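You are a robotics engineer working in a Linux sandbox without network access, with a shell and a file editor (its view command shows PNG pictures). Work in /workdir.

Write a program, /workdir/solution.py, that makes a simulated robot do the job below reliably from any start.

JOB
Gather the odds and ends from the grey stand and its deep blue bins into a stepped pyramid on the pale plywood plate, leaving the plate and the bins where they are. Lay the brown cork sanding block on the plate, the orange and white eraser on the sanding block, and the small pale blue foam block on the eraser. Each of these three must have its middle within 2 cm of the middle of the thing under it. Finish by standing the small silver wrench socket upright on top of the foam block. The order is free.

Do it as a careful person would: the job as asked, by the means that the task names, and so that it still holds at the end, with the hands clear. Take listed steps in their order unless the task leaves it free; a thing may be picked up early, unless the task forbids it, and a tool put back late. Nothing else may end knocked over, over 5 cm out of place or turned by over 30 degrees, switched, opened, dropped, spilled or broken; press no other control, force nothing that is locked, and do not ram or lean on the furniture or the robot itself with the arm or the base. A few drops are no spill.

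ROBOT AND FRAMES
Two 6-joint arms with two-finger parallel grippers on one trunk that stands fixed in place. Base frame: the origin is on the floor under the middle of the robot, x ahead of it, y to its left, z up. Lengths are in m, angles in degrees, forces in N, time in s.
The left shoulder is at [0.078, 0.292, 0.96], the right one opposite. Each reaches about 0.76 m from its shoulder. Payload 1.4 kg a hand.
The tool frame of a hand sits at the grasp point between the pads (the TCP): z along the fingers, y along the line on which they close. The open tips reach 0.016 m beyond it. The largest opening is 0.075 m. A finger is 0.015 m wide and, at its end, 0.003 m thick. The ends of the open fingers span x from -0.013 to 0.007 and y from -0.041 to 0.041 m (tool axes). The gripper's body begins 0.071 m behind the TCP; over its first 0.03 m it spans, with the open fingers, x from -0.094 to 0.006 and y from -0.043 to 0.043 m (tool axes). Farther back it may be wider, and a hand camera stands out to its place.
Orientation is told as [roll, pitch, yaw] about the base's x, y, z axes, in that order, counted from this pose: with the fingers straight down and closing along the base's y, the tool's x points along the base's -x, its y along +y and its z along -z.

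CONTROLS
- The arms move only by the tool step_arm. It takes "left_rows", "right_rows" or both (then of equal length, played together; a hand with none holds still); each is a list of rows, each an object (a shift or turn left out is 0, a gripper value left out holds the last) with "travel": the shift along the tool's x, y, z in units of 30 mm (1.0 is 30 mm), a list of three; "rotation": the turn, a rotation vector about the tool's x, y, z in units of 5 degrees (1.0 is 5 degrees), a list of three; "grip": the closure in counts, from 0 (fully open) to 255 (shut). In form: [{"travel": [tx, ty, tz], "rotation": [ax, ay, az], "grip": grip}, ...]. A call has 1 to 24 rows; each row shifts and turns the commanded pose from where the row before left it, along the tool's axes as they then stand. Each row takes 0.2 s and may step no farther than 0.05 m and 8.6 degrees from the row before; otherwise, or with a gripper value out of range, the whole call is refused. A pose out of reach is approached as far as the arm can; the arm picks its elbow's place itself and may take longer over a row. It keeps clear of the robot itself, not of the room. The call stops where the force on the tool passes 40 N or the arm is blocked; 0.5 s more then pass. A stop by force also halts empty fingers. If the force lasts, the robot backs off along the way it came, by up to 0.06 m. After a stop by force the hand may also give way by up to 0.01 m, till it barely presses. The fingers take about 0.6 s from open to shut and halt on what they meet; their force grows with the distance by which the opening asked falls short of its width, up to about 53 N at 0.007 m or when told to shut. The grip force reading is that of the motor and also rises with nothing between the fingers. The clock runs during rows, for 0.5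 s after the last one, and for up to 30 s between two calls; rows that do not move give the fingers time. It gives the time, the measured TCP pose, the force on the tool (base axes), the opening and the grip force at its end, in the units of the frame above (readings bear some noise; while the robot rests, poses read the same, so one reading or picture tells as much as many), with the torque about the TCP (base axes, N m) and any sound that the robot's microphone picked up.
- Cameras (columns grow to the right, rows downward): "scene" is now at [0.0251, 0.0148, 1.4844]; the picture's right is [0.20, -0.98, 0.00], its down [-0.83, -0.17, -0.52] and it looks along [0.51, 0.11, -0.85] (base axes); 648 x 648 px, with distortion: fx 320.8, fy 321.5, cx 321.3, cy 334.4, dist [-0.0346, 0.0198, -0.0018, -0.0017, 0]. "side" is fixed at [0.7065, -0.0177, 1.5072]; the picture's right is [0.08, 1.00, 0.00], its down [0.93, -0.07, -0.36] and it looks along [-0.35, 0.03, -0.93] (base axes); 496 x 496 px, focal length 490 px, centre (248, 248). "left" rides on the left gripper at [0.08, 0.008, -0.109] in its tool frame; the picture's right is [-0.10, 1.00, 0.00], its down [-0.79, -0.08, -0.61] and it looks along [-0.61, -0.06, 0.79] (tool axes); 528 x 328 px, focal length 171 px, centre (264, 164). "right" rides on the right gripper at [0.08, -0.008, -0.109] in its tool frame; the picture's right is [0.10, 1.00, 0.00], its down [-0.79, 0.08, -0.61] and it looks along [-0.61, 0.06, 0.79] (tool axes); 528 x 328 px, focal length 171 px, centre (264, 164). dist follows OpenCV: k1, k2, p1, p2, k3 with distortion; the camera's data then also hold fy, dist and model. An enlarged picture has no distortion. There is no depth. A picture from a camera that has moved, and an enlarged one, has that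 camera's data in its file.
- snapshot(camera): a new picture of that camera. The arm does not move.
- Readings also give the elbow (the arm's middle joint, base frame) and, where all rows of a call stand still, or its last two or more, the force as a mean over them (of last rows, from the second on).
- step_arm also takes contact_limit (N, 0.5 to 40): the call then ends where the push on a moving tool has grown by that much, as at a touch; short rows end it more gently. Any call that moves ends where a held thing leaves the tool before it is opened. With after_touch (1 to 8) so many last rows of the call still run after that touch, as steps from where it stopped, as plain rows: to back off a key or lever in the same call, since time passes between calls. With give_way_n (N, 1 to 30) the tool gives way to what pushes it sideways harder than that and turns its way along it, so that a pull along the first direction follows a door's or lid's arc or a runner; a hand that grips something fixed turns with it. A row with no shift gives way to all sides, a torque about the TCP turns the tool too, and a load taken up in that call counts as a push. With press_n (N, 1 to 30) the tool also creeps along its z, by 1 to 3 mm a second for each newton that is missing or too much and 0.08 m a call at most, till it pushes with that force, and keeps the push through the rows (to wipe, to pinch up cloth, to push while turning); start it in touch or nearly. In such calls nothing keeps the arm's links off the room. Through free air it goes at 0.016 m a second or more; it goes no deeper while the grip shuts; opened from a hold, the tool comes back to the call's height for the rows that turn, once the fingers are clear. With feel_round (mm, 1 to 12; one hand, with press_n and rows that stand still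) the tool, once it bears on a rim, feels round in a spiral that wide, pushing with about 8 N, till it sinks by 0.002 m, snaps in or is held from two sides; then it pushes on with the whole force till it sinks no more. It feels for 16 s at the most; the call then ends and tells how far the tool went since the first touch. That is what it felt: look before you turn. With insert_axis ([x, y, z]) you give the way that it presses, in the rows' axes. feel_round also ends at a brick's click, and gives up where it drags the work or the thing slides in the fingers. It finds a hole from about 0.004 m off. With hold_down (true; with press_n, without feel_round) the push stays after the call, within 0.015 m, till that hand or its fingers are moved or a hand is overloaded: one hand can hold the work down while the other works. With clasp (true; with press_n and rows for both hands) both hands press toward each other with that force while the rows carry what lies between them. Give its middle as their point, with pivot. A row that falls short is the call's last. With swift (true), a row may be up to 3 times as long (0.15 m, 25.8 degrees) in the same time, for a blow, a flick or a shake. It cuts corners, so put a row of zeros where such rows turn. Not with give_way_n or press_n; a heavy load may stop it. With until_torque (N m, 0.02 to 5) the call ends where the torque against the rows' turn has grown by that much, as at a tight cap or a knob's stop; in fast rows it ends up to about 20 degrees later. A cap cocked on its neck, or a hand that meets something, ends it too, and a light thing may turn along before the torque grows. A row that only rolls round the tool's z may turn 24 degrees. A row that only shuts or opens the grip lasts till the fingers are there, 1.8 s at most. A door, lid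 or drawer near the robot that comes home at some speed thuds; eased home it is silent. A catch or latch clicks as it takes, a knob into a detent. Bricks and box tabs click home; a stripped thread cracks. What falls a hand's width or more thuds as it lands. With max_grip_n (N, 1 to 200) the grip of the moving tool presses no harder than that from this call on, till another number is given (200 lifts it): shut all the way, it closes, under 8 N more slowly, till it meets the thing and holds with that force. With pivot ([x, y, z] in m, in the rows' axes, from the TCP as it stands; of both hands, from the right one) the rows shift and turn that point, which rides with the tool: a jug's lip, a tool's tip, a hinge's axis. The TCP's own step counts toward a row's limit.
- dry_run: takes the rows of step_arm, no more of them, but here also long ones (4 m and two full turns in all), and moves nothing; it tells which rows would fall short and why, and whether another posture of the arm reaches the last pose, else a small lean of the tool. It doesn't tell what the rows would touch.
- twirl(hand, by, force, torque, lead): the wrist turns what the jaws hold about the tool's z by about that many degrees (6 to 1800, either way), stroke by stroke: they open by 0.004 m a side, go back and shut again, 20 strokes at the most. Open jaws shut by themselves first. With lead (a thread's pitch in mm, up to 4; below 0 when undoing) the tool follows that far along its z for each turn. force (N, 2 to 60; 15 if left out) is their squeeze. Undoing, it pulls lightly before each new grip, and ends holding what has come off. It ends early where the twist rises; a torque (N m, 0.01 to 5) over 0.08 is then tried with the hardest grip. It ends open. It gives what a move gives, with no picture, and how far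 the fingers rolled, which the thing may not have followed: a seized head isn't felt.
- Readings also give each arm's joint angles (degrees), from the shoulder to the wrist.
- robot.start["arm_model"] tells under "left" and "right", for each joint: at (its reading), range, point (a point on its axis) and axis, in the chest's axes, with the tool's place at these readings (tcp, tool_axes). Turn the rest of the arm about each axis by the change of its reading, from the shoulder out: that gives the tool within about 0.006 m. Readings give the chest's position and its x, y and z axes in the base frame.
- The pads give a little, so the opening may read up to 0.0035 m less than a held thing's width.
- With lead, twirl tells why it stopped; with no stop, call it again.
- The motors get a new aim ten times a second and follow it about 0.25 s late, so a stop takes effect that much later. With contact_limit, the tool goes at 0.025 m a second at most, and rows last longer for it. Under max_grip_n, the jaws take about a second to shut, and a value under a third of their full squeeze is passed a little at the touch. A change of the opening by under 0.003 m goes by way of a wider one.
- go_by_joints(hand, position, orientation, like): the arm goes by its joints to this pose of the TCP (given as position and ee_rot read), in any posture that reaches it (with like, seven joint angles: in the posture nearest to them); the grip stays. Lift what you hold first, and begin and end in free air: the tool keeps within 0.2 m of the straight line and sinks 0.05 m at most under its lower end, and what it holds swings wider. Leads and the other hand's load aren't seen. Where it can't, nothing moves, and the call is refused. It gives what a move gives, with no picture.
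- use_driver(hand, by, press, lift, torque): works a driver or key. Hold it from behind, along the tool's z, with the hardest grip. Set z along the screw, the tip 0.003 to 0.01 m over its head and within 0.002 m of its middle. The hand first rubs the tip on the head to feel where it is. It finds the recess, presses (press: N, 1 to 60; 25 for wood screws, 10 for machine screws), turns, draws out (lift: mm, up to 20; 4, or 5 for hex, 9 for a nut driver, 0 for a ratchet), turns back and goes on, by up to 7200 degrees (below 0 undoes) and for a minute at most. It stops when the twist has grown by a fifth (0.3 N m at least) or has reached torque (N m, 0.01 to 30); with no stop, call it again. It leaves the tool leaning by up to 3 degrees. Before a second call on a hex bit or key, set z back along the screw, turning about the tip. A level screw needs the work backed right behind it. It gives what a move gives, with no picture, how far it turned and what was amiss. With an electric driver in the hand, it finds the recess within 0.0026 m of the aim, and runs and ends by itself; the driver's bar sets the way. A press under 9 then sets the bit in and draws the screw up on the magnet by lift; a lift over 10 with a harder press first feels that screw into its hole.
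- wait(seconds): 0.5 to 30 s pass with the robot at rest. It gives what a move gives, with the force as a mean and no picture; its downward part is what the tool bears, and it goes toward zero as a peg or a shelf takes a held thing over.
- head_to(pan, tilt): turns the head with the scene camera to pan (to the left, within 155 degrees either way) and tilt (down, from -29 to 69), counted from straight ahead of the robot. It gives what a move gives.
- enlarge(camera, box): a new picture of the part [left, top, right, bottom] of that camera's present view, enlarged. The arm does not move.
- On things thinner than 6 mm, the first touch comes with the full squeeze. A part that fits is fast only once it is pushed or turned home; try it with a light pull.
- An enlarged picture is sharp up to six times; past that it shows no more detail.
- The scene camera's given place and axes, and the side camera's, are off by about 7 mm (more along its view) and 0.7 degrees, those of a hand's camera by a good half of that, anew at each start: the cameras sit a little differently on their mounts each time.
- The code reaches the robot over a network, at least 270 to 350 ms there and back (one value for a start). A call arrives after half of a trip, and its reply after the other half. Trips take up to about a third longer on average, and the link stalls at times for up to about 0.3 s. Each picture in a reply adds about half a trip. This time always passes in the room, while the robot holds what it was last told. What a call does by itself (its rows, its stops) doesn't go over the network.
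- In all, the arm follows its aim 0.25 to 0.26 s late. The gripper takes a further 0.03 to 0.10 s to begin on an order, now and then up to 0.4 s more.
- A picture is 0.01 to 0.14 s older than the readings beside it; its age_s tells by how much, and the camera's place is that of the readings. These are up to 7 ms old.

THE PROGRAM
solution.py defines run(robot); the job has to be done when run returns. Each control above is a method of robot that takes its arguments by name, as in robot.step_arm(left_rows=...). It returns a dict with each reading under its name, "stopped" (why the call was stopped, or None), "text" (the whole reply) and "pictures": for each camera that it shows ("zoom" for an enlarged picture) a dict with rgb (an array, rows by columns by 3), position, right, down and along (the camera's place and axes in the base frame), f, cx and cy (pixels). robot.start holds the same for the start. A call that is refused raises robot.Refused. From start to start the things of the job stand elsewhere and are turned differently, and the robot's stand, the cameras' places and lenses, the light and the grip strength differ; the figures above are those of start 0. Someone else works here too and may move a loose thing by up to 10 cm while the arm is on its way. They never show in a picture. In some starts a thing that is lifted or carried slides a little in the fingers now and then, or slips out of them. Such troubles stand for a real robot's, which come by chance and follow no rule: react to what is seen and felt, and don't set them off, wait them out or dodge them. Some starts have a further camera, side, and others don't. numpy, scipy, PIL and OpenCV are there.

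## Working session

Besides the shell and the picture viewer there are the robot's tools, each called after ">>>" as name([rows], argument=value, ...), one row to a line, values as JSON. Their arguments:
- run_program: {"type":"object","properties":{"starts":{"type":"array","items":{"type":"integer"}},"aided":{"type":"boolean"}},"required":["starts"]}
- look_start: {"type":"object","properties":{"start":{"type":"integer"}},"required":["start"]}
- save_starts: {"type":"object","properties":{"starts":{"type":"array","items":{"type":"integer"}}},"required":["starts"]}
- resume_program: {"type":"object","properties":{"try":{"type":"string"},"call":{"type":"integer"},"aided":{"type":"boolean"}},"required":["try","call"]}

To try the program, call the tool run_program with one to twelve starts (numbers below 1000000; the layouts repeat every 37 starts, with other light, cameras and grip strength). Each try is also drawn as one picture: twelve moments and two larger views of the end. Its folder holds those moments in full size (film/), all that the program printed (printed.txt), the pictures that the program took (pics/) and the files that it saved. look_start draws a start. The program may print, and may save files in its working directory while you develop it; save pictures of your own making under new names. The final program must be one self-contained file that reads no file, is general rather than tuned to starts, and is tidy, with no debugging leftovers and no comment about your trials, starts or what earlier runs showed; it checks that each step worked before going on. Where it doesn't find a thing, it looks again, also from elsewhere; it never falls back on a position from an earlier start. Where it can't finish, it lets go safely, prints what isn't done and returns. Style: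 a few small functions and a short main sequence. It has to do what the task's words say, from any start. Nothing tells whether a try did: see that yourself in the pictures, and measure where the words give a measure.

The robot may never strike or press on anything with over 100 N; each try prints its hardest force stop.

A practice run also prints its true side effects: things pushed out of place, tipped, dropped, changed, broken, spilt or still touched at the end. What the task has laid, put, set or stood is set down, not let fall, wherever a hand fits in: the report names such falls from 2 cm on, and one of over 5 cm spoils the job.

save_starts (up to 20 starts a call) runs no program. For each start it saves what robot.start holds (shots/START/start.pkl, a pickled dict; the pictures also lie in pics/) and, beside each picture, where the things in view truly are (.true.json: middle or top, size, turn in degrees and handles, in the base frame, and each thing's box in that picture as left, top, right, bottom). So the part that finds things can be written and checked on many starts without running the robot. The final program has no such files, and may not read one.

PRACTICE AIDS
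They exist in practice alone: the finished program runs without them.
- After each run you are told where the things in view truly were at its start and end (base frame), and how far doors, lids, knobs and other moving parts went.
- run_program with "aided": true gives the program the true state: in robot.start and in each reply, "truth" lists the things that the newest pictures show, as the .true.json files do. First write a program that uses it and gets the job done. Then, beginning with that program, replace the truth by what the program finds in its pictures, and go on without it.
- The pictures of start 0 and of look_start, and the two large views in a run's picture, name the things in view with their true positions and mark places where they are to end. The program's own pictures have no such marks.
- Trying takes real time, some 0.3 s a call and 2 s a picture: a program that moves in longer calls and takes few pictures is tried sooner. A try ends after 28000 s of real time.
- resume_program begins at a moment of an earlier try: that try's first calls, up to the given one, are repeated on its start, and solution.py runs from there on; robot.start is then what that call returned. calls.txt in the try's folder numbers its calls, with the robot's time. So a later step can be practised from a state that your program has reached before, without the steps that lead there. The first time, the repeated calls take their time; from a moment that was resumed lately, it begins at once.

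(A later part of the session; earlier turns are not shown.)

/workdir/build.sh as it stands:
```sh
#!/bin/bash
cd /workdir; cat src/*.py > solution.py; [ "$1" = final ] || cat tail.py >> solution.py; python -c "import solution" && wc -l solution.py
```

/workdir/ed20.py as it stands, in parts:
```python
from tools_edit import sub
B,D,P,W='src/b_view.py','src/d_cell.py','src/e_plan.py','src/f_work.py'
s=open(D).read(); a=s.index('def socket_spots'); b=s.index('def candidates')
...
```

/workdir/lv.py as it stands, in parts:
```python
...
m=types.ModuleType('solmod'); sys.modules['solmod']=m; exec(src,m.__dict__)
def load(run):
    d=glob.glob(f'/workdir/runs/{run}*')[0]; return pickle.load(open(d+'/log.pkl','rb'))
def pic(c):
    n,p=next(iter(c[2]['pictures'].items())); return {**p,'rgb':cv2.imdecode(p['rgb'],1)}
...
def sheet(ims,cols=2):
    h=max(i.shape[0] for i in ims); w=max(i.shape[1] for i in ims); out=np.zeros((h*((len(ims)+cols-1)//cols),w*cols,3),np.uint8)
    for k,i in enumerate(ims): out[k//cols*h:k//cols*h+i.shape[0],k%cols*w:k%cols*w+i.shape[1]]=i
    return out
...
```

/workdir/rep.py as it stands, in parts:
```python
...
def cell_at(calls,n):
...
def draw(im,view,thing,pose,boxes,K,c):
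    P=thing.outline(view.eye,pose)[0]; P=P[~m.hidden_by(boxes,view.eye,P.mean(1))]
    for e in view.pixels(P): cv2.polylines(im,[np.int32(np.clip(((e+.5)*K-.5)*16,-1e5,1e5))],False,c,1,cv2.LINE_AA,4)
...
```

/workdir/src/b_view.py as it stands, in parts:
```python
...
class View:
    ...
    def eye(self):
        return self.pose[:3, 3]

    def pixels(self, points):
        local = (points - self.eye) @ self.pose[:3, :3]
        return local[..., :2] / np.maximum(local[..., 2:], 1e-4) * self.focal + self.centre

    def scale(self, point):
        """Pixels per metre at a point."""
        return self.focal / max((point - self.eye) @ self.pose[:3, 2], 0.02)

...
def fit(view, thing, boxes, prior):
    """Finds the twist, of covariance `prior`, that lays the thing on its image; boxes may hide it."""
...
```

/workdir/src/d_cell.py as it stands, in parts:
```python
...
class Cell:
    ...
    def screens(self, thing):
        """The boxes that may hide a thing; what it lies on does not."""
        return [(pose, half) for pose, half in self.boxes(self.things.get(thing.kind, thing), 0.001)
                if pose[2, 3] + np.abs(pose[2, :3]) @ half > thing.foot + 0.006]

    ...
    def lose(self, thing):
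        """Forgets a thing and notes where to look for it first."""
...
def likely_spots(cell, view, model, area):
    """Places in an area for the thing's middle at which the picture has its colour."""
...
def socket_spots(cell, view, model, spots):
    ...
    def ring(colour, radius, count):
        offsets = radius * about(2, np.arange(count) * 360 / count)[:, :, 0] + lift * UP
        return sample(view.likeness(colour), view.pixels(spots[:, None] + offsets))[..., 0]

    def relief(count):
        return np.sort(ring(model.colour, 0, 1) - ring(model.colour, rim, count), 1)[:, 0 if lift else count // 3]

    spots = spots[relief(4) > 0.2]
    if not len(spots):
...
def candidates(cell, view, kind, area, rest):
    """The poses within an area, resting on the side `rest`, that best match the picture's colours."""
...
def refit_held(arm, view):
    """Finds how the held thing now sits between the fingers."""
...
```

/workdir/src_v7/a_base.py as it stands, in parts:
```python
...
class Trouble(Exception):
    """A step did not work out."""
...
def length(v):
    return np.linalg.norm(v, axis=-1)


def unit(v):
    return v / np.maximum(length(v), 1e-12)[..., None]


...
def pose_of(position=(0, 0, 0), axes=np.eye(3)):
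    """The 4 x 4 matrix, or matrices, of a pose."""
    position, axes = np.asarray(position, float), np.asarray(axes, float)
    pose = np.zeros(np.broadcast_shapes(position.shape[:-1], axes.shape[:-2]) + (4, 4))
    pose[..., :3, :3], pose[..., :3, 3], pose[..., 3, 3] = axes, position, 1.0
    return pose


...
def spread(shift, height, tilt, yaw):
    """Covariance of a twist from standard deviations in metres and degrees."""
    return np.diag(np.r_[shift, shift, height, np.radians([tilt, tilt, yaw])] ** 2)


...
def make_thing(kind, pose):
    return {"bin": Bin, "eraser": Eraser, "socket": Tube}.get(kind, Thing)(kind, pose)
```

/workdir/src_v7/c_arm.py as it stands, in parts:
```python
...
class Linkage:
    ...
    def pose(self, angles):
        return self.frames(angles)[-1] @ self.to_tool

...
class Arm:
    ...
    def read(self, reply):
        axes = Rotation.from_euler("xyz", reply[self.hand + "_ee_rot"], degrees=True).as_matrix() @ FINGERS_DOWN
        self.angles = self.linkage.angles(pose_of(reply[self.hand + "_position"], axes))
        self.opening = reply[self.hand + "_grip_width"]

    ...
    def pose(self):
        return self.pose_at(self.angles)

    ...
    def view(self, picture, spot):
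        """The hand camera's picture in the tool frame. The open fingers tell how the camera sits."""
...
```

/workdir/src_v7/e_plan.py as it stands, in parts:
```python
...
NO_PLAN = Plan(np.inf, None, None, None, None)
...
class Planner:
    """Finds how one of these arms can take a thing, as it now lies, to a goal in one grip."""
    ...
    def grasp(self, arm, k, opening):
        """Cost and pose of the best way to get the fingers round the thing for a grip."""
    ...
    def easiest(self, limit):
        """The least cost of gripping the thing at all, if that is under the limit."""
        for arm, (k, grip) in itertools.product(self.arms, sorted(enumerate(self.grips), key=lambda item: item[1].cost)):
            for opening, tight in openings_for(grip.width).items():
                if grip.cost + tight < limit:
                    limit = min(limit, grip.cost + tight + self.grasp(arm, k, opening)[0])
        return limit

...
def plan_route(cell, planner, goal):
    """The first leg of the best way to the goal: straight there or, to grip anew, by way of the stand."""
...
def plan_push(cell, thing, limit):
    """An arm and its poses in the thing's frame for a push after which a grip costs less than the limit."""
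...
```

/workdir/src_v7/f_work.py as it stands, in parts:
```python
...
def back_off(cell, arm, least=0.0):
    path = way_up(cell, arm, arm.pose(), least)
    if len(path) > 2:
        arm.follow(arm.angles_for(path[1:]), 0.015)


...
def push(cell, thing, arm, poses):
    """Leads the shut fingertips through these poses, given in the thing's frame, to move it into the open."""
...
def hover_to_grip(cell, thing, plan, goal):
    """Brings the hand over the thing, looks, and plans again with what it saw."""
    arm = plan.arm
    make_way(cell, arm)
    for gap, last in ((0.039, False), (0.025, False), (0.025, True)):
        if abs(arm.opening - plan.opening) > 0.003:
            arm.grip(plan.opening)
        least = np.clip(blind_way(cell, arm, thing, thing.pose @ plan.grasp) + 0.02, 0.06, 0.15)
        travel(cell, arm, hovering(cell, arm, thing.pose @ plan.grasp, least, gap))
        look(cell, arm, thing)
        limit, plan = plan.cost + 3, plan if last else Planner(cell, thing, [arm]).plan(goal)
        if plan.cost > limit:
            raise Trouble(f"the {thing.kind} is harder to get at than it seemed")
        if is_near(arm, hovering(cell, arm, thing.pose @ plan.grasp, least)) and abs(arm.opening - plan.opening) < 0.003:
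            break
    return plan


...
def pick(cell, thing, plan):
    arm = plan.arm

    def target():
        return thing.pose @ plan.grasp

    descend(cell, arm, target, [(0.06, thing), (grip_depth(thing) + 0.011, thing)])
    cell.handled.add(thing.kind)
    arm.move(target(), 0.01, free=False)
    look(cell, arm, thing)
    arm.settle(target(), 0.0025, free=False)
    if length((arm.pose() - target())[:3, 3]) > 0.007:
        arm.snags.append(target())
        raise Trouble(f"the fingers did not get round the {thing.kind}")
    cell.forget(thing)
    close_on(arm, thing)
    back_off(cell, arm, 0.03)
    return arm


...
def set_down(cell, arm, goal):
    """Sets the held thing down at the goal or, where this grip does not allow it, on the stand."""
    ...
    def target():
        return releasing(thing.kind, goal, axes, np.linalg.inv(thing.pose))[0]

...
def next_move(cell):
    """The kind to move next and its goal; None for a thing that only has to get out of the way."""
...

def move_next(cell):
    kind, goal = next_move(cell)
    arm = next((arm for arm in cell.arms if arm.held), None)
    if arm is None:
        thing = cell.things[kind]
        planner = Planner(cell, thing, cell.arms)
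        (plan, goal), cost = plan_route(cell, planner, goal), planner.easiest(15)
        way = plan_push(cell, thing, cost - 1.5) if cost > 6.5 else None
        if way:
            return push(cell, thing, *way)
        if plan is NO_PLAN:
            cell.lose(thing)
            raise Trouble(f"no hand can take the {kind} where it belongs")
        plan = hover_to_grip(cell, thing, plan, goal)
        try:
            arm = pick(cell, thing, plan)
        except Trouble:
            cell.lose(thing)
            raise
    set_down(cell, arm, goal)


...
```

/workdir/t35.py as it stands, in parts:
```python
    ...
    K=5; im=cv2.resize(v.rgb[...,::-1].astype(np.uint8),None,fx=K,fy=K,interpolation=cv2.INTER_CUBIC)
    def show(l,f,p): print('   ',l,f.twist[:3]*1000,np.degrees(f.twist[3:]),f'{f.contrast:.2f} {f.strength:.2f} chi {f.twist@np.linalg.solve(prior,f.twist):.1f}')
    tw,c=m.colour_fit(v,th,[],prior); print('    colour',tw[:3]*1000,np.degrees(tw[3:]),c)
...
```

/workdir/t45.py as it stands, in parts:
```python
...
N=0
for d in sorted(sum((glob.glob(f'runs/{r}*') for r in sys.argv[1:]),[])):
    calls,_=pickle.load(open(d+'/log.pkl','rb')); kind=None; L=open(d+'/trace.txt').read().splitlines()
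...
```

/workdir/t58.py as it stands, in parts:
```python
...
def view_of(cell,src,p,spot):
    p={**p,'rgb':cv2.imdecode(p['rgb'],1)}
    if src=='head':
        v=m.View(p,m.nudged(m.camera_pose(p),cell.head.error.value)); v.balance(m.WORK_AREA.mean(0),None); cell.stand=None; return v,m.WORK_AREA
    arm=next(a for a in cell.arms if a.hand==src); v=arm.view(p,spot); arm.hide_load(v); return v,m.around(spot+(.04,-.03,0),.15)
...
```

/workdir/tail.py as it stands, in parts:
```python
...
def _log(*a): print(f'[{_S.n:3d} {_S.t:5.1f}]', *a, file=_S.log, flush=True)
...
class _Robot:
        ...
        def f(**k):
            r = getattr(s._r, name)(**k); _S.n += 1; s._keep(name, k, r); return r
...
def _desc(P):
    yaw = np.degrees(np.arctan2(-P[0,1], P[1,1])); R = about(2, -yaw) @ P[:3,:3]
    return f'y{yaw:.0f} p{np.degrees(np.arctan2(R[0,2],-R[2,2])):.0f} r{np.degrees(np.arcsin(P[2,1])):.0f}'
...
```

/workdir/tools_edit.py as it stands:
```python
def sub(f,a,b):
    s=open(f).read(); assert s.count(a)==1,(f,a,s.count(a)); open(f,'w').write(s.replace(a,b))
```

```bash
cd /workdir && python - <<'E'
from tools_edit import sub
sub('src/d_cell.py','''    def relief(count):
        return np.sort(ring(model.colour, 0, 1) - ring(model.colour, rim, count), 1)[:, 0 if lift else count // 3]
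''','''    def relief(count):
        middle = ring(model.colour, 0.0025, 4).mean(1, keepdims=True)
        return np.sort(middle - ring(model.colour, rim, count), 1)[:, 0 if lift else count // 3]
''')
E
./build.sh; cat rep.py | head -60; (timeout 500 python t58.py 0 > /tmp/a0.txt 2>&1 &); timeout 500 python t58.py 1; sleep 5; cat /tmp/a0.txt
```

```text
1966 solution.py
"""replays one look offline: rep.replay(calls,n,wanted) -> cell,arm,view,records"""
import sys,types,pickle,io
from lv import *
class Bot:
    def __init__(s,calls,n): s.calls,s.n=calls,n; s.start={'pictures':{k:{**p,'rgb':np.zeros((648,648,3) if k=='scene' else (328,528,3),np.uint8)} for k,p in calls[0][2]['pictures'].items()}}
    def snapshot(s,camera): return {'pictures':{camera:pic(s.calls[s.n])}}
def cell_at(calls,n):
    cell=state(calls[n]); cell.robot=Bot(calls,n); cell.head.robot=cell.robot
    if not hasattr(cell,'stand'): cell.stand=None; cell.untouched=False
    if not hasattr(cell,'handled'): cell.handled=set()
    for a in cell.arms:
        a.robot=cell.robot
        if not hasattr(a,'snags'): a.snags=[]
        if a.held and a.held.kind=='eraser': a.held.__class__=m.Eraser
    if 'eraser' in cell.things: cell.things['eraser'].__class__=m.Eraser
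    return cell,next(a for a in cell.arms if a.hand==calls[n][1]['camera'])
def draw(im,view,thing,pose,boxes,K,c):
    P=thing.outline(view.eye,pose)[0]; P=P[~m.hidden_by(boxes,view.eye,P.mean(1))]
    for e in view.pixels(P): cv2.polylines(im,[np.int32(np.clip(((e+.5)*K-.5)*16,-1e5,1e5))],False,c,1,cv2.LINE_AA,4)
if __name__=='__main__':
    np.set_printoptions(precision=1,suppress=True,linewidth=200)
    calls,_=load(sys.argv[1]); kind=sys.argv[2]; ims=[]; old=m.fit
    for n in map(int,sys.argv[3:]):
        cell,arm=cell_at(calls,n)
        def f(view,thing,boxes,prior):
            r=old(view,thing,boxes,prior)
            if thing.kind==kind:
                tw,c=m.colour_fit(view,thing,boxes,prior); K=5
                print(n,'sd',np.sqrt(np.diag(prior))[:3]*1000,'colour',tw[:3]*1000,np.degrees(tw[3:]),f'{c:.2f}','final',r.twist[:3]*1000,np.degrees(r.twist[3:]),f'{r.contrast:.2f} {r.strength:.2f}')
                L=view.likeness(thing.colour).max(2); L=np.nan_to_num((L-np.nanmin(L))/(np.nanmax(L)-np.nanmin(L)),nan=.5)
                for base in (view.rgb[...,::-1].astype(np.uint8),cv2.cvtColor(np.uint8(L*255),cv2.COLOR_GRAY2BGR)):
                    im=cv2.resize(base,None,fx=K,fy=K,interpolation=cv2.INTER_CUBIC)
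                    draw(im,view,thing,m.nudged(thing.pose,tw),boxes,K,(0,255,255)); draw(im,view,thing,m.nudged(thing.pose,r.twist),boxes,K,(0,255,0))
                    c0=np.int32(view.pixels(thing.middle)*K).clip(190); im=im[c0[1]-150:c0[1]+150,c0[0]-190:c0[0]+190].copy(); cv2.putText(im,str(n),(4,16),0,.6,(0,255,255),2); ims.append(im)
            return r
        m.fit=f; m.look(cell,arm); m.fit=old
    cv2.imwrite('/tmp/lv.png',sheet(ims,4)); print('ok')
027_start70 35 left rank 9 ['1.88'] [ 512. -191.  614.]
027_start64 29 left rank 9 ['1.85'] [373. -58. 614.]
026_start58 36 left rank 9 [] [ 380. -195.  614.]
025_start38 34 left rank 9 ['1.88'] [ 586. -173.  614.]
022_start42 35 left rank 9 ['2.26'] [ 457. -115.  614.]
021_start57 9 left rank 9 ['1.72'] [ 516. -149.  614.]
012_start6 32 left rank 9 ['1.82'] [ 409. -179.  614.]
head 31 ranks [31  0  0  0  0  0  0  0  0  0] false finds 0.03
hand 51 ranks [44  0  0  0  0  0  0  0  0  7] false finds 0.12
time 35.09405183792114
027_start60 49 left rank 9 [] [ 552. -187.  614.]
026_start73 38 left rank 9 ['1.84'] [ 563. -123.  614.]
025_start72 62 left rank 9 [] [ 518. -237.  614.]
022_start45 32 left rank 9 ['1.68'] [524. -58. 614.]
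022_start39 30 left rank 9 ['1.93'] [ 475. -150.  614.]
021_start57 3 head rank 1 ['1.69', '1.60'] [ 514. -147.  614.]
021_start43 35 left rank 9 [] [ 410. -186.  614.]
021_start36 31 left rank 9 ['1.95'] [ 563. -124.  614.]
017_start27 35 left rank 9 ['1.85'] [376. -55. 614.]
head 38 ranks [37  1  0  0  0  0  0  0  0  0] false finds 0.08
hand 45 ranks [37  0  0  0  0  0  0  0  0  8] false finds 0.11
time 38.81261229515076
```

```bash
cd /workdir && cat > t60.py <<'E'
import sys; sys.argv=['x','0']
from t58 import *
np.set_printoptions(precision=2,suppress=True,linewidth=220)
want=[('027_start70',35),('027_start64',29),('026_start58',36),('025_start38',34),('022_start42',35),('021_start57',9),('012_start6',32),('027_start60',49),('026_start73',38),('025_start72',62),('022_start45',32),('021_start43',35)]
ims=[]
for d,n,src,cell,p,true in D:
    if (d,n) in want:
        v,area=view_of(cell,src,p,true); cell.handled=set()
        model=m.make_thing('socket',m.pose_of())
        S=m.likely_spots(cell,v,model,area); C=m.candidates(cell,v,'socket',area,np.eye(3))
        t=m.make_thing('socket',m.pose_of(true)); f=m.fit(v,t,cell.screens(t),m.spread(.006,.003,.5,8))
        print(d,n,'scale',round(v.scale(true)),'spots near',(m.length((S-true)[:,:2])<.008).sum() if len(S) else 0,len(S),'cands',[round(1000*m.length((c[:3,3]-true)[:2])) for c in C],f'{f.contrast:.2f} {f.strength:.2f}', 'elev',np.degrees(np.arcsin(m.unit(v.eye-true)[2])).round())
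        K=6; im=cv2.resize(v.rgb[...,::-1].astype(np.uint8),None,fx=K,fy=K,interpolation=cv2.INTER_CUBIC)
        draw(im,v,t,t.pose,[],K,(0,255,255))
        c0=np.int32(v.pixels(true)*K).clip(150); im=im[c0[1]-120:c0[1]+120,c0[0]-150:c0[0]+150].copy(); cv2.putText(im,d[4:]+' '+str(n),(4,16),0,.5,(0,255,255),1); ims.append(im)
cv2.imwrite('/tmp/lv.png',sheet(ims,4))
E
python t60.py
```

```text
027_start70 35 scale 458 spots near 0 6 cands [16] 0.46 0.66 elev 25.0
027_start64 29 scale 698 spots near 0 13 cands [24] 1.42 0.43 elev 33.0
027_start60 49 scale 466 spots near 0 0 cands [] 0.55 0.57 elev 23.0
026_start73 38 scale 468 spots near 0 7 cands [40] 0.00 0.00 elev 27.0
026_start58 36 scale 683 spots near 0 6 cands [16] 0.97 0.58 elev 29.0
025_start72 62 scale 458 spots near 0 0 cands [] 0.55 0.53 elev 23.0
025_start38 34 scale 478 spots near 0 3 cands [52] 0.44 0.65 elev 23.0
022_start45 32 scale 506 spots near 0 1 cands [14] 0.36 0.56 elev 26.0
022_start42 35 scale 574 spots near 0 10 cands [30] 1.21 0.61 elev 26.0
021_start57 9 scale 459 spots near 0 7 cands [31] 0.00 0.00 elev 35.0
021_start43 35 scale 627 spots near 0 1 cands [47] 0.56 0.55 elev 27.0
012_start6 32 scale 591 spots near 0 6 cands [51] 0.24 0.27 elev 28.0
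```

View /tmp/lv.png

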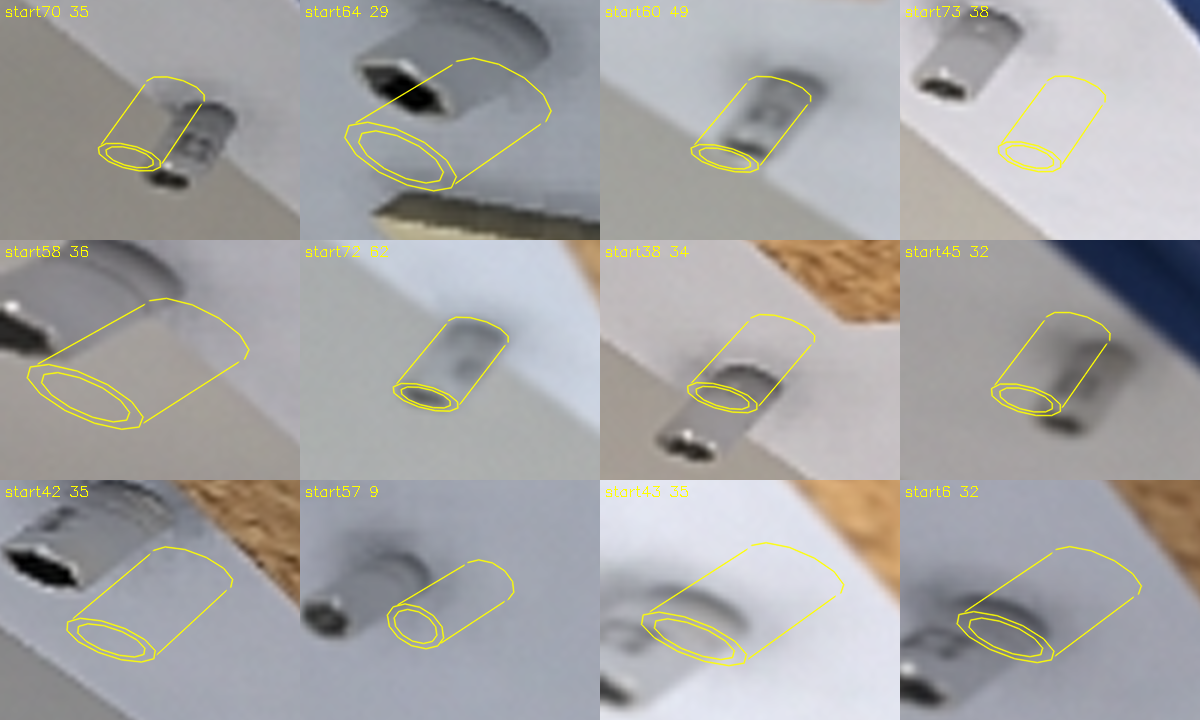

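```bash
cd /workdir && cat t55.py; cat tail.py; cat lv.py | head -40
```

```text
# error of the belief about the held thing relative to its support at the last look, in tool axes
import sys,glob,re
from rep import *
np.set_printoptions(precision=1,suppress=True,linewidth=220,floatmode='fixed',sign=' ')
NM={'plate':'plywood hatch blank','block':'sanding block','eraser':'eraser','foam':'foam offcut','socket':'wrench socket'}
def tr(calls,n,k):
    for c in calls[n::-1]:
        for t in c[2].get('truth') or []:
            if t['name']==NM[k]: return np.array(t['centre'])
R={}
for d in sorted(sum((glob.glob(f'runs/{r}_*') for r in sys.argv[1:]),[])):
    calls,_=pickle.load(open(d+'/log.pkl','rb')); L=open(d+'/trace.txt').read().splitlines()
    for l in L:
        if not l.startswith('['): continue
        n=int(l[1:l.index(']')].split()[0])
        if ' look ' in l and 'held' in l: n0=n
        elif 'PLACED' in l and 'true [' in l:
            k=l.split()[l.split().index('PLACED')+1]; sup=m.STACK[m.STACK.index(k)-1]
            cell,arm=cell_at(calls,n0)
            if not arm.held or sup not in cell.things: continue
            m.look(cell,arm); P=arm.pose()
            e=(tr(calls,n0,k)-tr(calls,n0,sup))-((P@arm.held.pose)[:3,3]-cell.things[sup].middle)
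            f=m.unit(P[:3,0]*(1,1,0)); s=np.cross(m.UP,f)
            if m.length(e)<.03: R.setdefault(k,[]).append((d[5:],arm.hand[0],e@f*1000,e@s*1000,e[2]*1000,arm.opening*1000,arm.held.middle[0]*1000,arm.held.middle[2]*1000))
for k,r in R.items():
    A=np.array([x[2:] for x in r]); print(k,len(r))
    for name,c in zip(('x','y','z','width','held x','held z'),A.T): print(f'   {name:8}',np.percentile(c,[0,10,25,50,75,90,100]))
for x in R['socket']:
    if abs(x[2])>3.5 or x[5]<17: print(x[0],x[1],np.array(x[2:]))


# ---- debug tail
import pickle as _pk, sys as _sys, types as _ty, io as _io, time as _time, traceback as _tb
_G = globals()
_m = _ty.ModuleType('solmod'); _sys.modules['solmod'] = _m
for _k, _v in list(_G.items()):
    if isinstance(_v, type) and _v.__module__ == Thing.__module__ or _k in ('Thing', 'Fit', 'Plan'):
        setattr(_m, _k, _v)
for _v in list(vars(_m).values()):
    if isinstance(_v, type): _v.__module__ = 'solmod'
_NM = {'plywood hatch blank':'plate','sanding block':'block','eraser':'eraser','foam offcut':'foam','wrench socket':'socket','tubing bin':'bin0','spares bin':'bin1'}
class _S: calls=[]; t=0; truth={}; cell=None; log=None; n=0; states={}; fits=[]; view=None
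np.set_printoptions(precision=1, suppress=True, linewidth=220)
def _log(*a): print(f'[{_S.n:3d} {_S.t:5.1f}]', *a, file=_S.log, flush=True)
class _P(_pk.Pickler):
    def persistent_id(s, o):
        if isinstance(o, _Robot): return 'robot'
        if isinstance(o, np.ndarray) and o.shape == (648, 648, 3): return 'rgb'
def _state():
    b = _io.BytesIO(); _P(b).dump(_S.cell); return b.getvalue()
class _Robot:
    def __init__(s, r): s._r = r; s.start = r.start; s.Refused = r.Refused; s._keep('start', {}, r.start)
    def _keep(s, name, k, r):
        _S.t = r.get('t', _S.t)
        for t in r.get('truth') or []:
            if t['name'] in _NM:
                o = _S.truth.get(_NM[t['name']])
                if o and length(np.subtract(o['centre'], t['centre'])) > 0.002 and _NM[t['name']] not in [a.held.kind for a in _S.cell.arms if a.held]:
                    _log('   TRUTH moved', _NM[t['name']], np.subtract(t['centre'], o['centre']) * 1000, 'tilt', t.get('tilt'))
                _S.truth[_NM[t['name']]] = t
        c = {a: b for a, b in r.items() if a != 'pictures'}
        c['pictures'] = {n: {**p, 'rgb': cv2.imencode('.png', np.ascontiguousarray(p['rgb']))[1]} for n, p in (r.get('pictures') or {}).items()}
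        _S.calls.append((name, k, c, _state() if _S.cell and c['pictures'] else None))
        if r.get('stopped'): _log('   STOPPED', r['stopped'])
        if 'thud' in r.get('text', ''): _log('   THUD')
    def __getattr__(s, name):
        def f(**k):
            r = getattr(s._r, name)(**k); _S.n += 1; s._keep(name, k, r); return r
        return f
def _wrap(owner, name):
    def deco(w):
        old = owner[name] if isinstance(owner, dict) else getattr(owner, name)
        new = lambda *a, **k: w(old, *a, **k)
        owner.__setitem__(name, new) if isinstance(owner, dict) else setattr(owner, name, new)
    return deco
@_wrap(Cell, '__init__')
def _(old, c, r): old(c, r); _S.cell = c
@_wrap(_G, 'fit')
def _(old, view, thing, boxes, prior):
    f = old(view, thing, boxes, prior); _S.view = view
    P = thing.outline(view.eye, nudged(thing.pose, f.twist))[0]
    P = P[~hidden_by(boxes, view.eye, P.mean(1)) & (((P - view.eye) @ view.pose[:3, 2]).min(1) > .02)]
    _S.fits.append((_S.n, thing.kind, f.contrast, f.strength, f.twist @ np.linalg.solve(prior, f.twist), f.twist, view.pixels(P), is_good(f, 1.3)))
    return f
def _fs(k): return ' '.join(f'{x[1][:3]}:{x[2]:.2f}/{x[3]:.2f}/{x[4]:.0f}' for x in _S.fits[k:][:13])
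@_wrap(_G, 'look')
def _(old, cell, arm, wanted=None):
    k = len(_S.fits); p = arm.pose(); w = wanted.middle.copy() if wanted else 0; h = arm.held.pose.copy() if arm.held else None
    try: return old(cell, arm, wanted)
    finally:
        rel = ((wanted.middle - w if wanted else 0) - (arm.pose() - p)[:3, 3]) * 1000
        e = twist_between(h, arm.held.pose) if arm.held else None
        _log('  look', arm.hand[0], f'z{p[2,3]:.3f}', 'jump', rel, '' if e is None else f'held {e[[0,2]]*1000} {np.degrees(e[4]):.1f}', _fs(k))
@_wrap(_G, 'observe')
def _(old, cell, source, view, thing, least=1.0):
    k = len(_S.fits); r = old(cell, source, view, thing, least)
    if source is cell.head:
        t = _S.truth.get(thing.kind)
        _log('  head', r, _fs(k), thing.middle * 1000, (thing.middle - t['centre']) * 1000 if t else '')
    return r
@_wrap(Arm, 'follow')
def _(old, arm, path, pace=0.03, free=True):
    d = length((arm.pose_at(path[-1]) - arm.pose())[:3, 3])
    try: old(arm, path, pace, free)
    finally: _log('    move', arm.hand[0], f'{d*1000:.0f}', 'miss', (arm.pose() - arm.pose_at(path[-1]))[:3, 3] * 1000)
@_wrap(Arm, 'grip')
def _(old, arm, opening, force=200):
    try: old(arm, opening, force)
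    finally:
        t = _S.truth.get(arm.held.kind) if arm.held else None
        _log('    grip', f'{opening:.4f} -> {arm.opening:.4f}', ((arm.pose() @ arm.held.pose)[:3, 3] - t['centre']) * 1000 if t else '')
def _desc(P):
    yaw = np.degrees(np.arctan2(-P[0,1], P[1,1])); R = about(2, -yaw) @ P[:3,:3]
    return f'y{yaw:.0f} p{np.degrees(np.arctan2(R[0,2],-R[2,2])):.0f} r{np.degrees(np.arcsin(P[2,1])):.0f}'
@_wrap(_G, 'hover_to_grip')
def _(old, cell, thing, plan, goal):
    _log('PICK', thing.kind, plan.arm.hand, f'{plan.cost:.1f}', _desc(thing.pose @ plan.grasp), 'to', goal.support.kind if goal.support else goal.spot * 1000)
    p = old(cell, thing, plan, goal); _log(' plan', f'{p.cost:.1f} w{p.opening*1000:.0f}', _desc(thing.pose @ p.grasp), p.grasp[:3, 3] * 1000); return p
@_wrap(_G, 'set_down')
def _(old, cell, arm, goal):
    k = arm.held.kind; _log('PLACE', k); old(cell, arm, goal)
    if goal and goal.support:
        t, u = _S.truth.get(k), _S.truth.get(goal.support.kind)
        _log('PLACED', k, 'believed', (cell.things[k].middle - goal.support.middle) * 1000, 'true', np.subtract(t['centre'], u['centre']) * 1000 if t and u else '')
@_wrap(_G, 'push')
def _(old, cell, thing, arm, poses):
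    W = thing.pose @ poses; _log('PUSH', thing.kind, arm.hand, _desc(W[0]), (W[0, :3, 3] - thing.middle) * 1000, (W[2] - W[0])[:3, 3] * 1000); old(cell, thing, arm, poses)
@_wrap(_G, 'inspect')
def _(old, cell, spot): _log('INSPECT', spot * 1000, missing(cell)); old(cell, spot)
@_wrap(_G, 'locate')
def _(old, cell, source, view, kind, area):
    r = old(cell, source, view, kind, area)
    if source is not cell.head:
        t, u = _S.truth.get(kind), cell.things.get(kind)
        _log('  locate', kind, r, _fs(len(_S.fits) - 1), *((u.middle * 1000, f'yaw{yaw_of(u.pose):.0f}') if u else ()), *(((u.middle - t['centre']) * 1000, t.get('yaw')) if t and u else ()))
    return r
@_wrap(_G, 'recover')
def _(old, cell):
    _log('TROUBLE', _sys.exc_info()[1])
    if not isinstance(_sys.exc_info()[1], Trouble): _log('CRASH', _tb.format_exc())
    old(cell)
@_wrap(Belief, 'loosen')
def _(old, b, part, covariance, keep=1.0):
    if _sys._getframe(2).f_code.co_name == 'doubt_posture': _log('   LOOSENED')
    old(b, part, covariance, keep)
_run = run
def run(robot):
    _S.log = open('trace.txt', 'w'); _S.calls = []; _S.fits = []; _S.n = 0; _S.cell = None; _S.truth = {}
    try: _run(_Robot(robot))
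    except Exception: _log('CRASH', _tb.format_exc()); raise
    finally: _pk.dump((_S.calls, _S.fits), open('log.pkl', 'wb')); _log('END')
"""python lv.py RUN call call ... : draws the fits on the pictures of these calls -> /tmp/lv.png"""
import sys,pickle,types,io,glob,cv2,numpy as np
src=''.join(open(f).read() for f in sorted(glob.glob('/workdir/src/*.py')))
m=types.ModuleType('solmod'); sys.modules['solmod']=m; exec(src,m.__dict__)
def load(run):
    d=glob.glob(f'/workdir/runs/{run}*')[0]; return pickle.load(open(d+'/log.pkl','rb'))
def pic(c):
    n,p=next(iter(c[2]['pictures'].items())); return {**p,'rgb':cv2.imdecode(p['rgb'],1)}
class U(pickle.Unpickler):
    def persistent_load(s,k): return None if k=='robot' else np.zeros((648,648,3),np.uint8)
def state(c): return U(io.BytesIO(c[3])).load()
def tile(calls,fits,n,k=1.5,raw=False):
    im=pic(calls[n])['rgb'][...,::-1]; k=k*528/max(im.shape[1],528) if im.shape[0]!=im.shape[1] else k*328/im.shape[0]
    im=cv2.resize(im,None,fx=k,fy=k,interpolation=cv2.INTER_CUBIC)
    for f in fits:
        if f[0]==n and not raw:
            for e in f[6]:
                if np.abs(e).max()<5000: cv2.polylines(im,[np.round(((e+.5)*k-.5)*16).astype(np.int32)],False,(0,255,0) if f[7] else (0,0,255),1,cv2.LINE_AA,4)
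    cv2.putText(im,str(n),(4,16),0,.6,(0,255,255),2); return im
def sheet(ims,cols=2):
    h=max(i.shape[0] for i in ims); w=max(i.shape[1] for i in ims); out=np.zeros((h*((len(ims)+cols-1)//cols),w*cols,3),np.uint8)
    for k,i in enumerate(ims): out[k//cols*h:k//cols*h+i.shape[0],k%cols*w:k%cols*w+i.shape[1]]=i
    return out
if __name__=='__main__':
    calls,fits=load(sys.argv[1]); a=[x for x in sys.argv[2:] if x!='raw']
    ns=[int(x) for x in a] or [n for n,c in enumerate(calls) if n and c[2]['pictures']]
    k=1.5 if len(ns)<=6 else 1 if len(ns)<=12 else .75
    cv2.imwrite('/tmp/lv.png',sheet([tile(calls,fits,n,k,'raw' in sys.argv) for n in ns],2 if len(ns)<=6 else 3 if len(ns)<=12 else 5)); print('ok',ns)
```

```bash
cd /workdir && python - <<'E'
from tools_edit import sub
sub('src/f_work.py','''        arm.snags.append(target())
''','')
sub('src/f_work.py','''    """Brings the hand over the thing, looks, and plans again with what it saw."""''','''    """Brings the hand over the thing, looks, and plans again. Gives None if it is harder to get at than it seemed."""''')
sub('src/f_work.py','''            raise Trouble(f"the {thing.kind} is harder to get at than it seemed")
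''','''            return None
''')
sub('src/f_work.py','''def move_next(cell):
    kind, goal = next_move(cell)
    arm = next((arm for arm in cell.arms if arm.held), None)
    if arm is None:
        thing = cell.things[kind]
        planner = Planner(cell, thing, cell.arms)
        (plan, goal), cost = plan_route(cell, planner, goal), planner.easiest(15)
        way = plan_push(cell, thing, cost - 1.5) if cost > 6.5 else None
        if way:
            return push(cell, thing, *way)
        if plan is NO_PLAN:
            cell.lose(thing)
            raise Trouble(f"no hand can take the {kind} where it belongs")
        plan = hover_to_grip(cell, thing, plan, goal)
        try:
            arm = pick(cell, thing, plan)
        except Trouble:
            cell.lose(thing)
            raise
    set_down(cell, arm, goal)
''','''def fetch(cell, thing, goal):
    """Picks a thing up, or first pushes it into the open. Gives the goal to which the grip can take it."""
    planner = Planner(cell, thing, cell.arms)
    (plan, goal), cost = plan_route(cell, planner, goal), planner.easiest(15)
    way = plan_push(cell, thing, cost - 1.5) if cost > 6.5 else None
    if way:
        return push(cell, thing, *way)
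    if plan is NO_PLAN:
        cell.lose(thing)
        raise Trouble(f"no hand can take the {thing.kind} where it belongs")
    try:
        plan = hover_to_grip(cell, thing, plan, goal)
        if plan:
            pick(cell, thing, plan)
    except Trouble:
        cell.lose(thing)
        if not plan.arm.held:
            plan.arm.snags.append(thing.pose @ plan.grasp)
        raise
    return goal


def move_next(cell):
    kind, goal = next_move(cell)
    if kind in cell.things:
        goal = fetch(cell, cell.things[kind], goal)
    for arm in cell.arms:
        if arm.held:
            set_down(cell, arm, goal)
''')
sub('src/f_work.py','''    back_off(cell, arm, 0.03)
    return arm
''','''    back_off(cell, arm, 0.03)
''')
E
grep -n "pick\|hover_to_grip" tail.py
```

```text
4:import pickle as _pk, sys as _sys, types as _ty, io as _io, time as _time, traceback as _tb
86:@_wrap(_G, 'hover_to_grip')
```

```bash
cd /workdir && python - <<'E'
from tools_edit import sub
sub('tail.py',"""    p = old(cell, thing, plan, goal); _log(' plan', f'{p.cost:.1f} w{p.opening*1000:.0f}', _desc(thing.pose @ p.grasp), p.grasp[:3, 3] * 1000); return p""","""    p = old(cell, thing, plan, goal); _log(' plan', *((f'{p.cost:.1f} w{p.opening*1000:.0f}', _desc(thing.pose @ p.grasp), p.grasp[:3, 3] * 1000) if p else ('HARDER',))); return p""")
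E
./build.sh; cat > t61.py <<'E'
# the held socket with the model outline, at the last look before release
import sys,glob
from rep import *
ims=[]
for d in sorted(sum((glob.glob(f'runs/{r}*') for r in sys.argv[1:]),[]))[:12]:
    calls,_=pickle.load(open(d+'/log.pkl','rb')); L=open(d+'/trace.txt').read().splitlines(); n0=None
    for l in L:
        if not l.startswith('['): continue
        n=int(l[1:l.index(']')].split()[0])
        if ' look ' in l and 'held' in l: n0=n
        elif 'PLACED socket' in l: break
    else: continue
    cell,arm=cell_at(calls,n0); v=arm.view(pic(calls[n0]),cell.things['plate'].middle); m.refit_held(arm,v)
    K=7; im=cv2.resize(v.rgb[...,::-1].astype(np.uint8),None,fx=K,fy=K,interpolation=cv2.INTER_CUBIC)
    draw(im,v,arm.held,arm.held.pose,[],K,(0,255,255))
    c0=np.int32(v.pixels(arm.held.middle)*K); im=im[c0[1]-170:c0[1]+170,c0[0]-170:c0[0]+170].copy(); cv2.putText(im,d[9:]+' '+str(n0),(4,16),0,.5,(0,255,255),1); ims.append(im)
cv2.imwrite('/tmp/lv.png',sheet(ims,4))
E
python t61.py 027; python t55.py 026 027 | tail -22
```

```text
1973 solution.py
   z        [-2.2 -1.5 -1.3 -1.0 -0.7 -0.4  0.7]
   width    [ 24.7  34.4  34.4  34.6  34.7  35.4  35.9]
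   held x   [-5.9 -5.5 -4.1 -2.6 -0.8  0.2  3.5]
   held z   [ 10.0  11.4  12.4  13.4  14.0  15.0  17.1]
socket 21
   x        [-1.0  2.0  2.4  2.6  3.0  3.4  8.2]
   y        [-1.5 -0.3  0.0  0.2  0.5  0.7  0.9]
   z        [-5.2  0.2  0.8  1.4  2.1  3.4  9.8]
   width    [ 16.2  16.3  16.4  17.4  18.3  18.7  18.9]
   held x   [-7.8 -4.9 -4.4 -3.1 -1.5 -0.3  2.5]
   held z   [  8.1   9.1   9.6  10.8  12.8  14.1  21.8]
026_start50 l [ 4.0  0.1  3.4 17.5 -2.0  8.1]
026_start51 r [ 2.6  0.5  1.7 16.6 -1.5 12.4]
026_start52 r [ 2.5  0.4  1.0 16.3 -3.3  9.1]
026_start54 r [  3.3   0.9   0.2  16.3   2.5  13.5]
026_start55 r [-1.0  0.2 -5.2 16.2 -0.3 21.8]
026_start73 r [ 2.5  0.2  2.1 16.3 -4.5  9.6]
027_start60 r [ 8.2 -1.5  9.8 16.2 -7.8 14.1]
027_start62 r [ 2.4  0.3  0.7 16.4 -4.4  8.9]
027_start65 r [ 2.6  0.6 -0.1 16.5 -4.1 10.6]
027_start67 r [ 2.6  0.1  0.9 16.4 -0.3 11.7]
027_start68 r [ 3.2  0.7  0.8 16.6 -3.0  9.8]
```

View /tmp/lv.png

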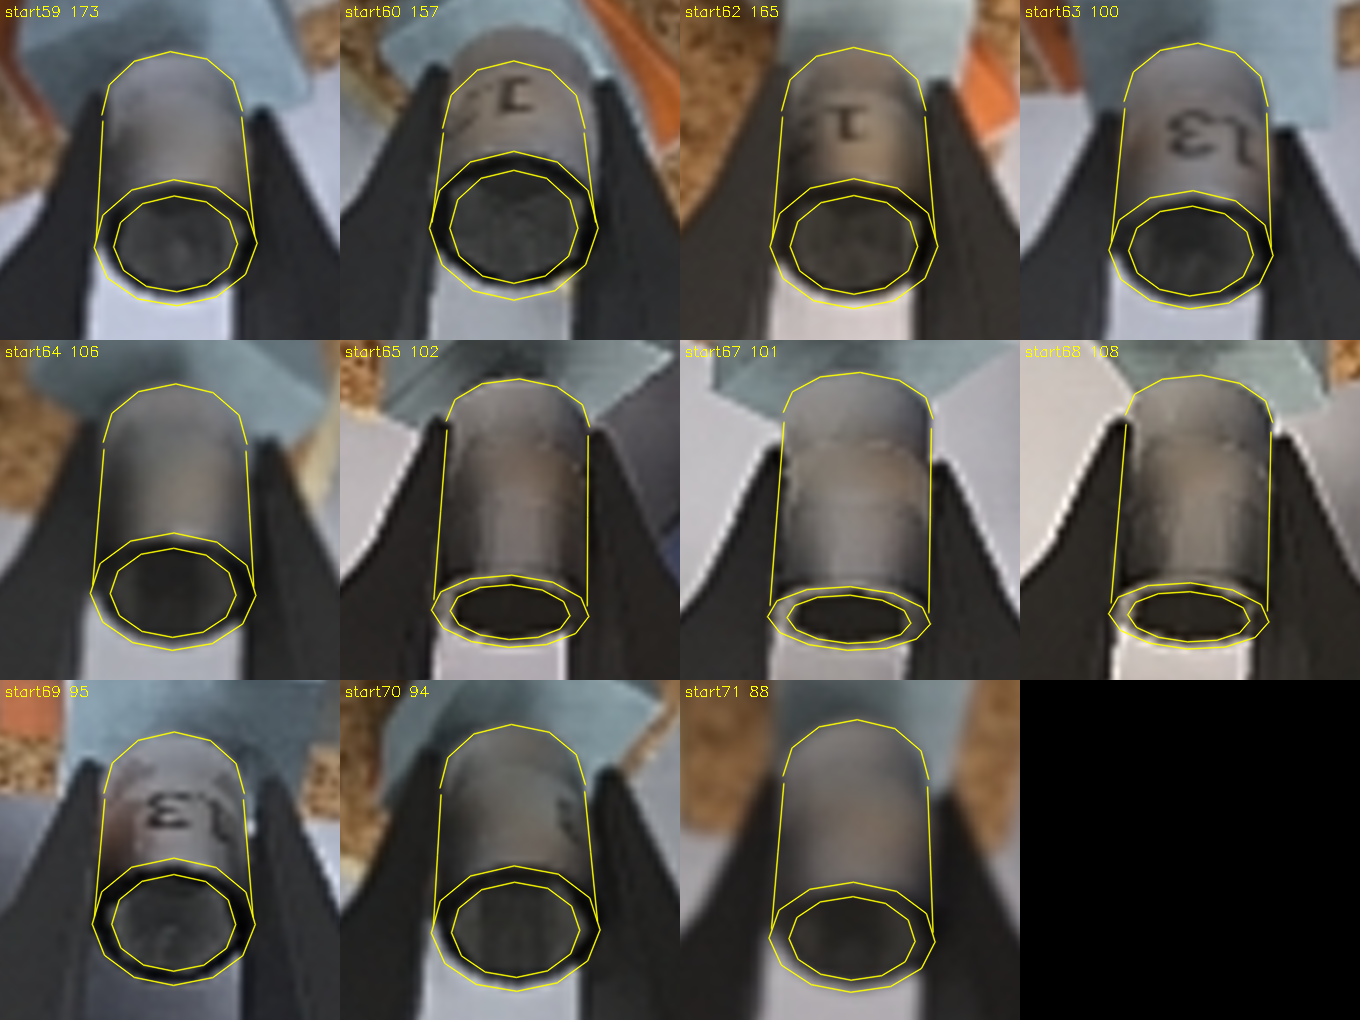

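```bash
cd /workdir && awk -F'[][ ]+' '$2>=135 && $2<=165' runs/027_start60/trace.txt | cut -c1-200; grep -n "look" runs/027_start60/trace.txt | tail -8 | cut -c1-20
```

```text
[135 345.2]   look l z0.747 jump [-0.2 -3.2  0.4]  foa:0.97/0.54/1 foa:0.98/0.54/1 foa:0.97/0.54/1 foa:0.99/0.54/0 foa:0.99/0.54/0 foa:1.00/0.25/2 foa:0.99/0.24/2 foa:0.56/0.17/0 foa:0.56/0.17/0 foa:0
[135 345.2] PLACED foam believed [ 1.3 -2.9 17.2] true [ 0. -4. 17.]
[135 345.2] PICK socket right 0.2 y0 p8 r-0 to foam
[136 357.2]     move l 507 miss [ 0.6 -1.8  3.3]
[137 358.6]     grip 0.0486 -> 0.0492 
[138 363.3]     move r 463 miss [-0.5 -1.7  0.7]
[139 363.3]   look r z0.686 jump [1.2 5.9 0.1]  soc:0.79/0.52/4 pla:0.99/0.68/0 bin:0.96/0.70/1
[140 367.8]     move r 13 miss [-5.  -2.2 -7.3]
[141 367.8]   look r z0.677 jump [-2.2 -2.1 -0.8]  soc:0.73/0.52/1 pla:1.00/0.64/1
[141 367.8]  plan 0.1 w49 y-90 p0 r0 [ 0.4  4.  10.8]
[142 370.1]     move r 3 miss [-1.2 -0.9 -1.8]
[143 371.6]     move r 21 miss [3.2 0.5 1.6]
[144 371.6]   look r z0.657 jump [-0.8 -0.2 -1.2]  soc:0.66/0.52/1
[145 373.6]     move r 5 miss [-3.8 -0.4 -5.4]
[146 375.2]     move r 7 miss [2.5 1.  3.4]
[147 376.6]     move r 4 miss [-0.1 -0.9 -0.2]
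[148 378.4]     move r 30 miss [0.1 0.3 1.6]
[149 378.4]   look r z0.626 jump [-1.2  0.2  0.4]  soc:0.50/0.56/1
[150 381.5]    TRUTH moved socket [2. 2. 0.] tilt 1
[150 381.5]     grip 0.0000 -> 0.0162 
[151 383.1]     move r 30 miss [2.1 0.8 0.9]
[151 383.1] PLACE socket
[152 385.7]     move r 207 miss [-1.3 -0.5 -1.7]
[153 385.7]   look r z0.743 jump [4.2 8.4 5.8] held [-2.8  4.5] -10.2 soc:0.85/0.42/1 soc:0.72/0.47/0 soc:0.82/0.57/5 soc:0.70/0.55/1 soc:0.59/0.41/2 soc:0.96/0.59/2 foa:0.95/0.60/4 foa:0.99/0.60/4 fo
[154 387.9]     move r 17 miss [ 0.  -0.2 -0.8]
[155 387.9]   look r z0.751 jump [ 0.6 -0.9 -0.1] held [-0.9 -0.5] 0.8 soc:0.80/0.62/1 soc:0.78/0.63/0 soc:0.83/0.43/7 soc:0.73/0.56/4 soc:0.59/0.45/0 soc:1.00/0.46/0 foa:0.93/0.73/1 foa:0.98/0.73/0 f
[156 390.2]     move r 36 miss [-2.2  0.1 -0.9]
[157 390.2]   look r z0.715 jump [-0.8  1.6  0.3] held [-0.  0.] 0.1 soc:0.91/0.60/0 soc:0.81/0.60/0 soc:0.72/0.43/5 soc:0.71/0.48/2 soc:0.68/0.59/2 soc:0.96/0.51/1 foa:0.00/0.00/0 blo:1.00/0.61/4 pla
[158 392.1]     move r 2 miss [1.  0.5 0. ]
[159 393.7]     move r 10 miss [-1.  -0.7 -0.4]
[160 395.1]     grip 0.0462 -> 0.0465 [  4.1 -13.3  -0.1]
[161 397.1]     move r 50 miss [1.3 0.3 2. ]
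[162 397.1]   look r z0.756 jump [-5.1  9.2  1. ]  soc:0.93/0.55/6 foa:0.86/0.66/1 era:0.00/0.00/0 blo:0.99/0.60/2 pla:1.00/0.64/0 bin:0.91/0.54/0
[162 397.1] PLACED socket believed [-5.7  8.8 24.9] true [-6. 10. 25.]
[163 401.8]     move r 400 miss [-2.2 -0.3  3.8]
[164 401.8]   head True pla:0.97/0.68/2 [402.9 -75.4 606.3] [-1.1 -5.4  0.3]
[164 401.8]   head True blo:0.93/0.66/0 [403.8 -75.2 627.2] [-1.2 -5.2  0.2]
[164 401.8]   head False era:0.00/0.00/0 [404.1 -78.1 648.1] [-2.9 -6.1  0.1]
[164 401.8]   head True foa:0.89/0.61/2 [406.2 -81.  665.3] [-0.8 -5.   1.3]
[164 401.8]   head True soc:0.97/0.61/0 [400.5 -71.5 690.2] [-0.5 -5.5  1.2]
[164 401.8] END
182:[139 363.3]   lo
184:[141 367.8]   lo
188:[144 371.6]   lo
193:[149 378.4]   lo
199:[153 385.7]   lo
201:[155 387.9]   lo
203:[157 390.2]   lo
208:[162 397.1]   lo
```

```bash
cd /workdir && cat > t62.py <<'E'
# held thing over several calls of one run
import sys,glob
from rep import *
calls,_=load(sys.argv[1]); ims=[]
np.set_printoptions(precision=1,suppress=True)
for n in map(int,sys.argv[2:]):
    cell,arm=cell_at(calls,n); v=arm.view(pic(calls[n]),cell.things['plate'].middle)
    K=7; raw=cv2.resize(v.rgb[...,::-1].astype(np.uint8),None,fx=K,fy=K,interpolation=cv2.INTER_CUBIC); im=raw.copy()
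    t=arm.held or m.make_thing('socket',np.linalg.inv(arm.pose())@cell.things['socket'].pose)
    draw(im,v,t,t.pose,[],K,(255,255,0))
    if arm.held: m.refit_held(arm,v); draw(im,v,t,t.pose,[],K,(0,255,255))
    T={x['name']:x for x in calls[n][2].get('truth') or []}; print(n,t.middle*1000,T.get('wrench socket',{}).get('tilt'),np.degrees(np.arccos(abs((arm.pose()@t.pose)[2,2]))))
    c0=np.int32(v.pixels(t.middle)*K)
    for x in (raw,im): x=x[c0[1]-170:c0[1]+170,c0[0]-170:c0[0]+170].copy(); cv2.putText(x,str(n),(4,16),0,.5,(0,255,255),1); ims.append(x)
cv2.imwrite('/tmp/lv.png',sheet(ims,4))
E
python t62.py 027_start60 149 153 155 157
```

```text
149 [-4.2  0.  12.3] 0 0.23542369967249116
153 [-6.9 -0.  14.6] 1 10.323590442095666
155 [-7.7  0.1 14.1] 9 0.5850116173123582
157 [-7.8  0.2 14.1] 8 0.5157071514741078
```

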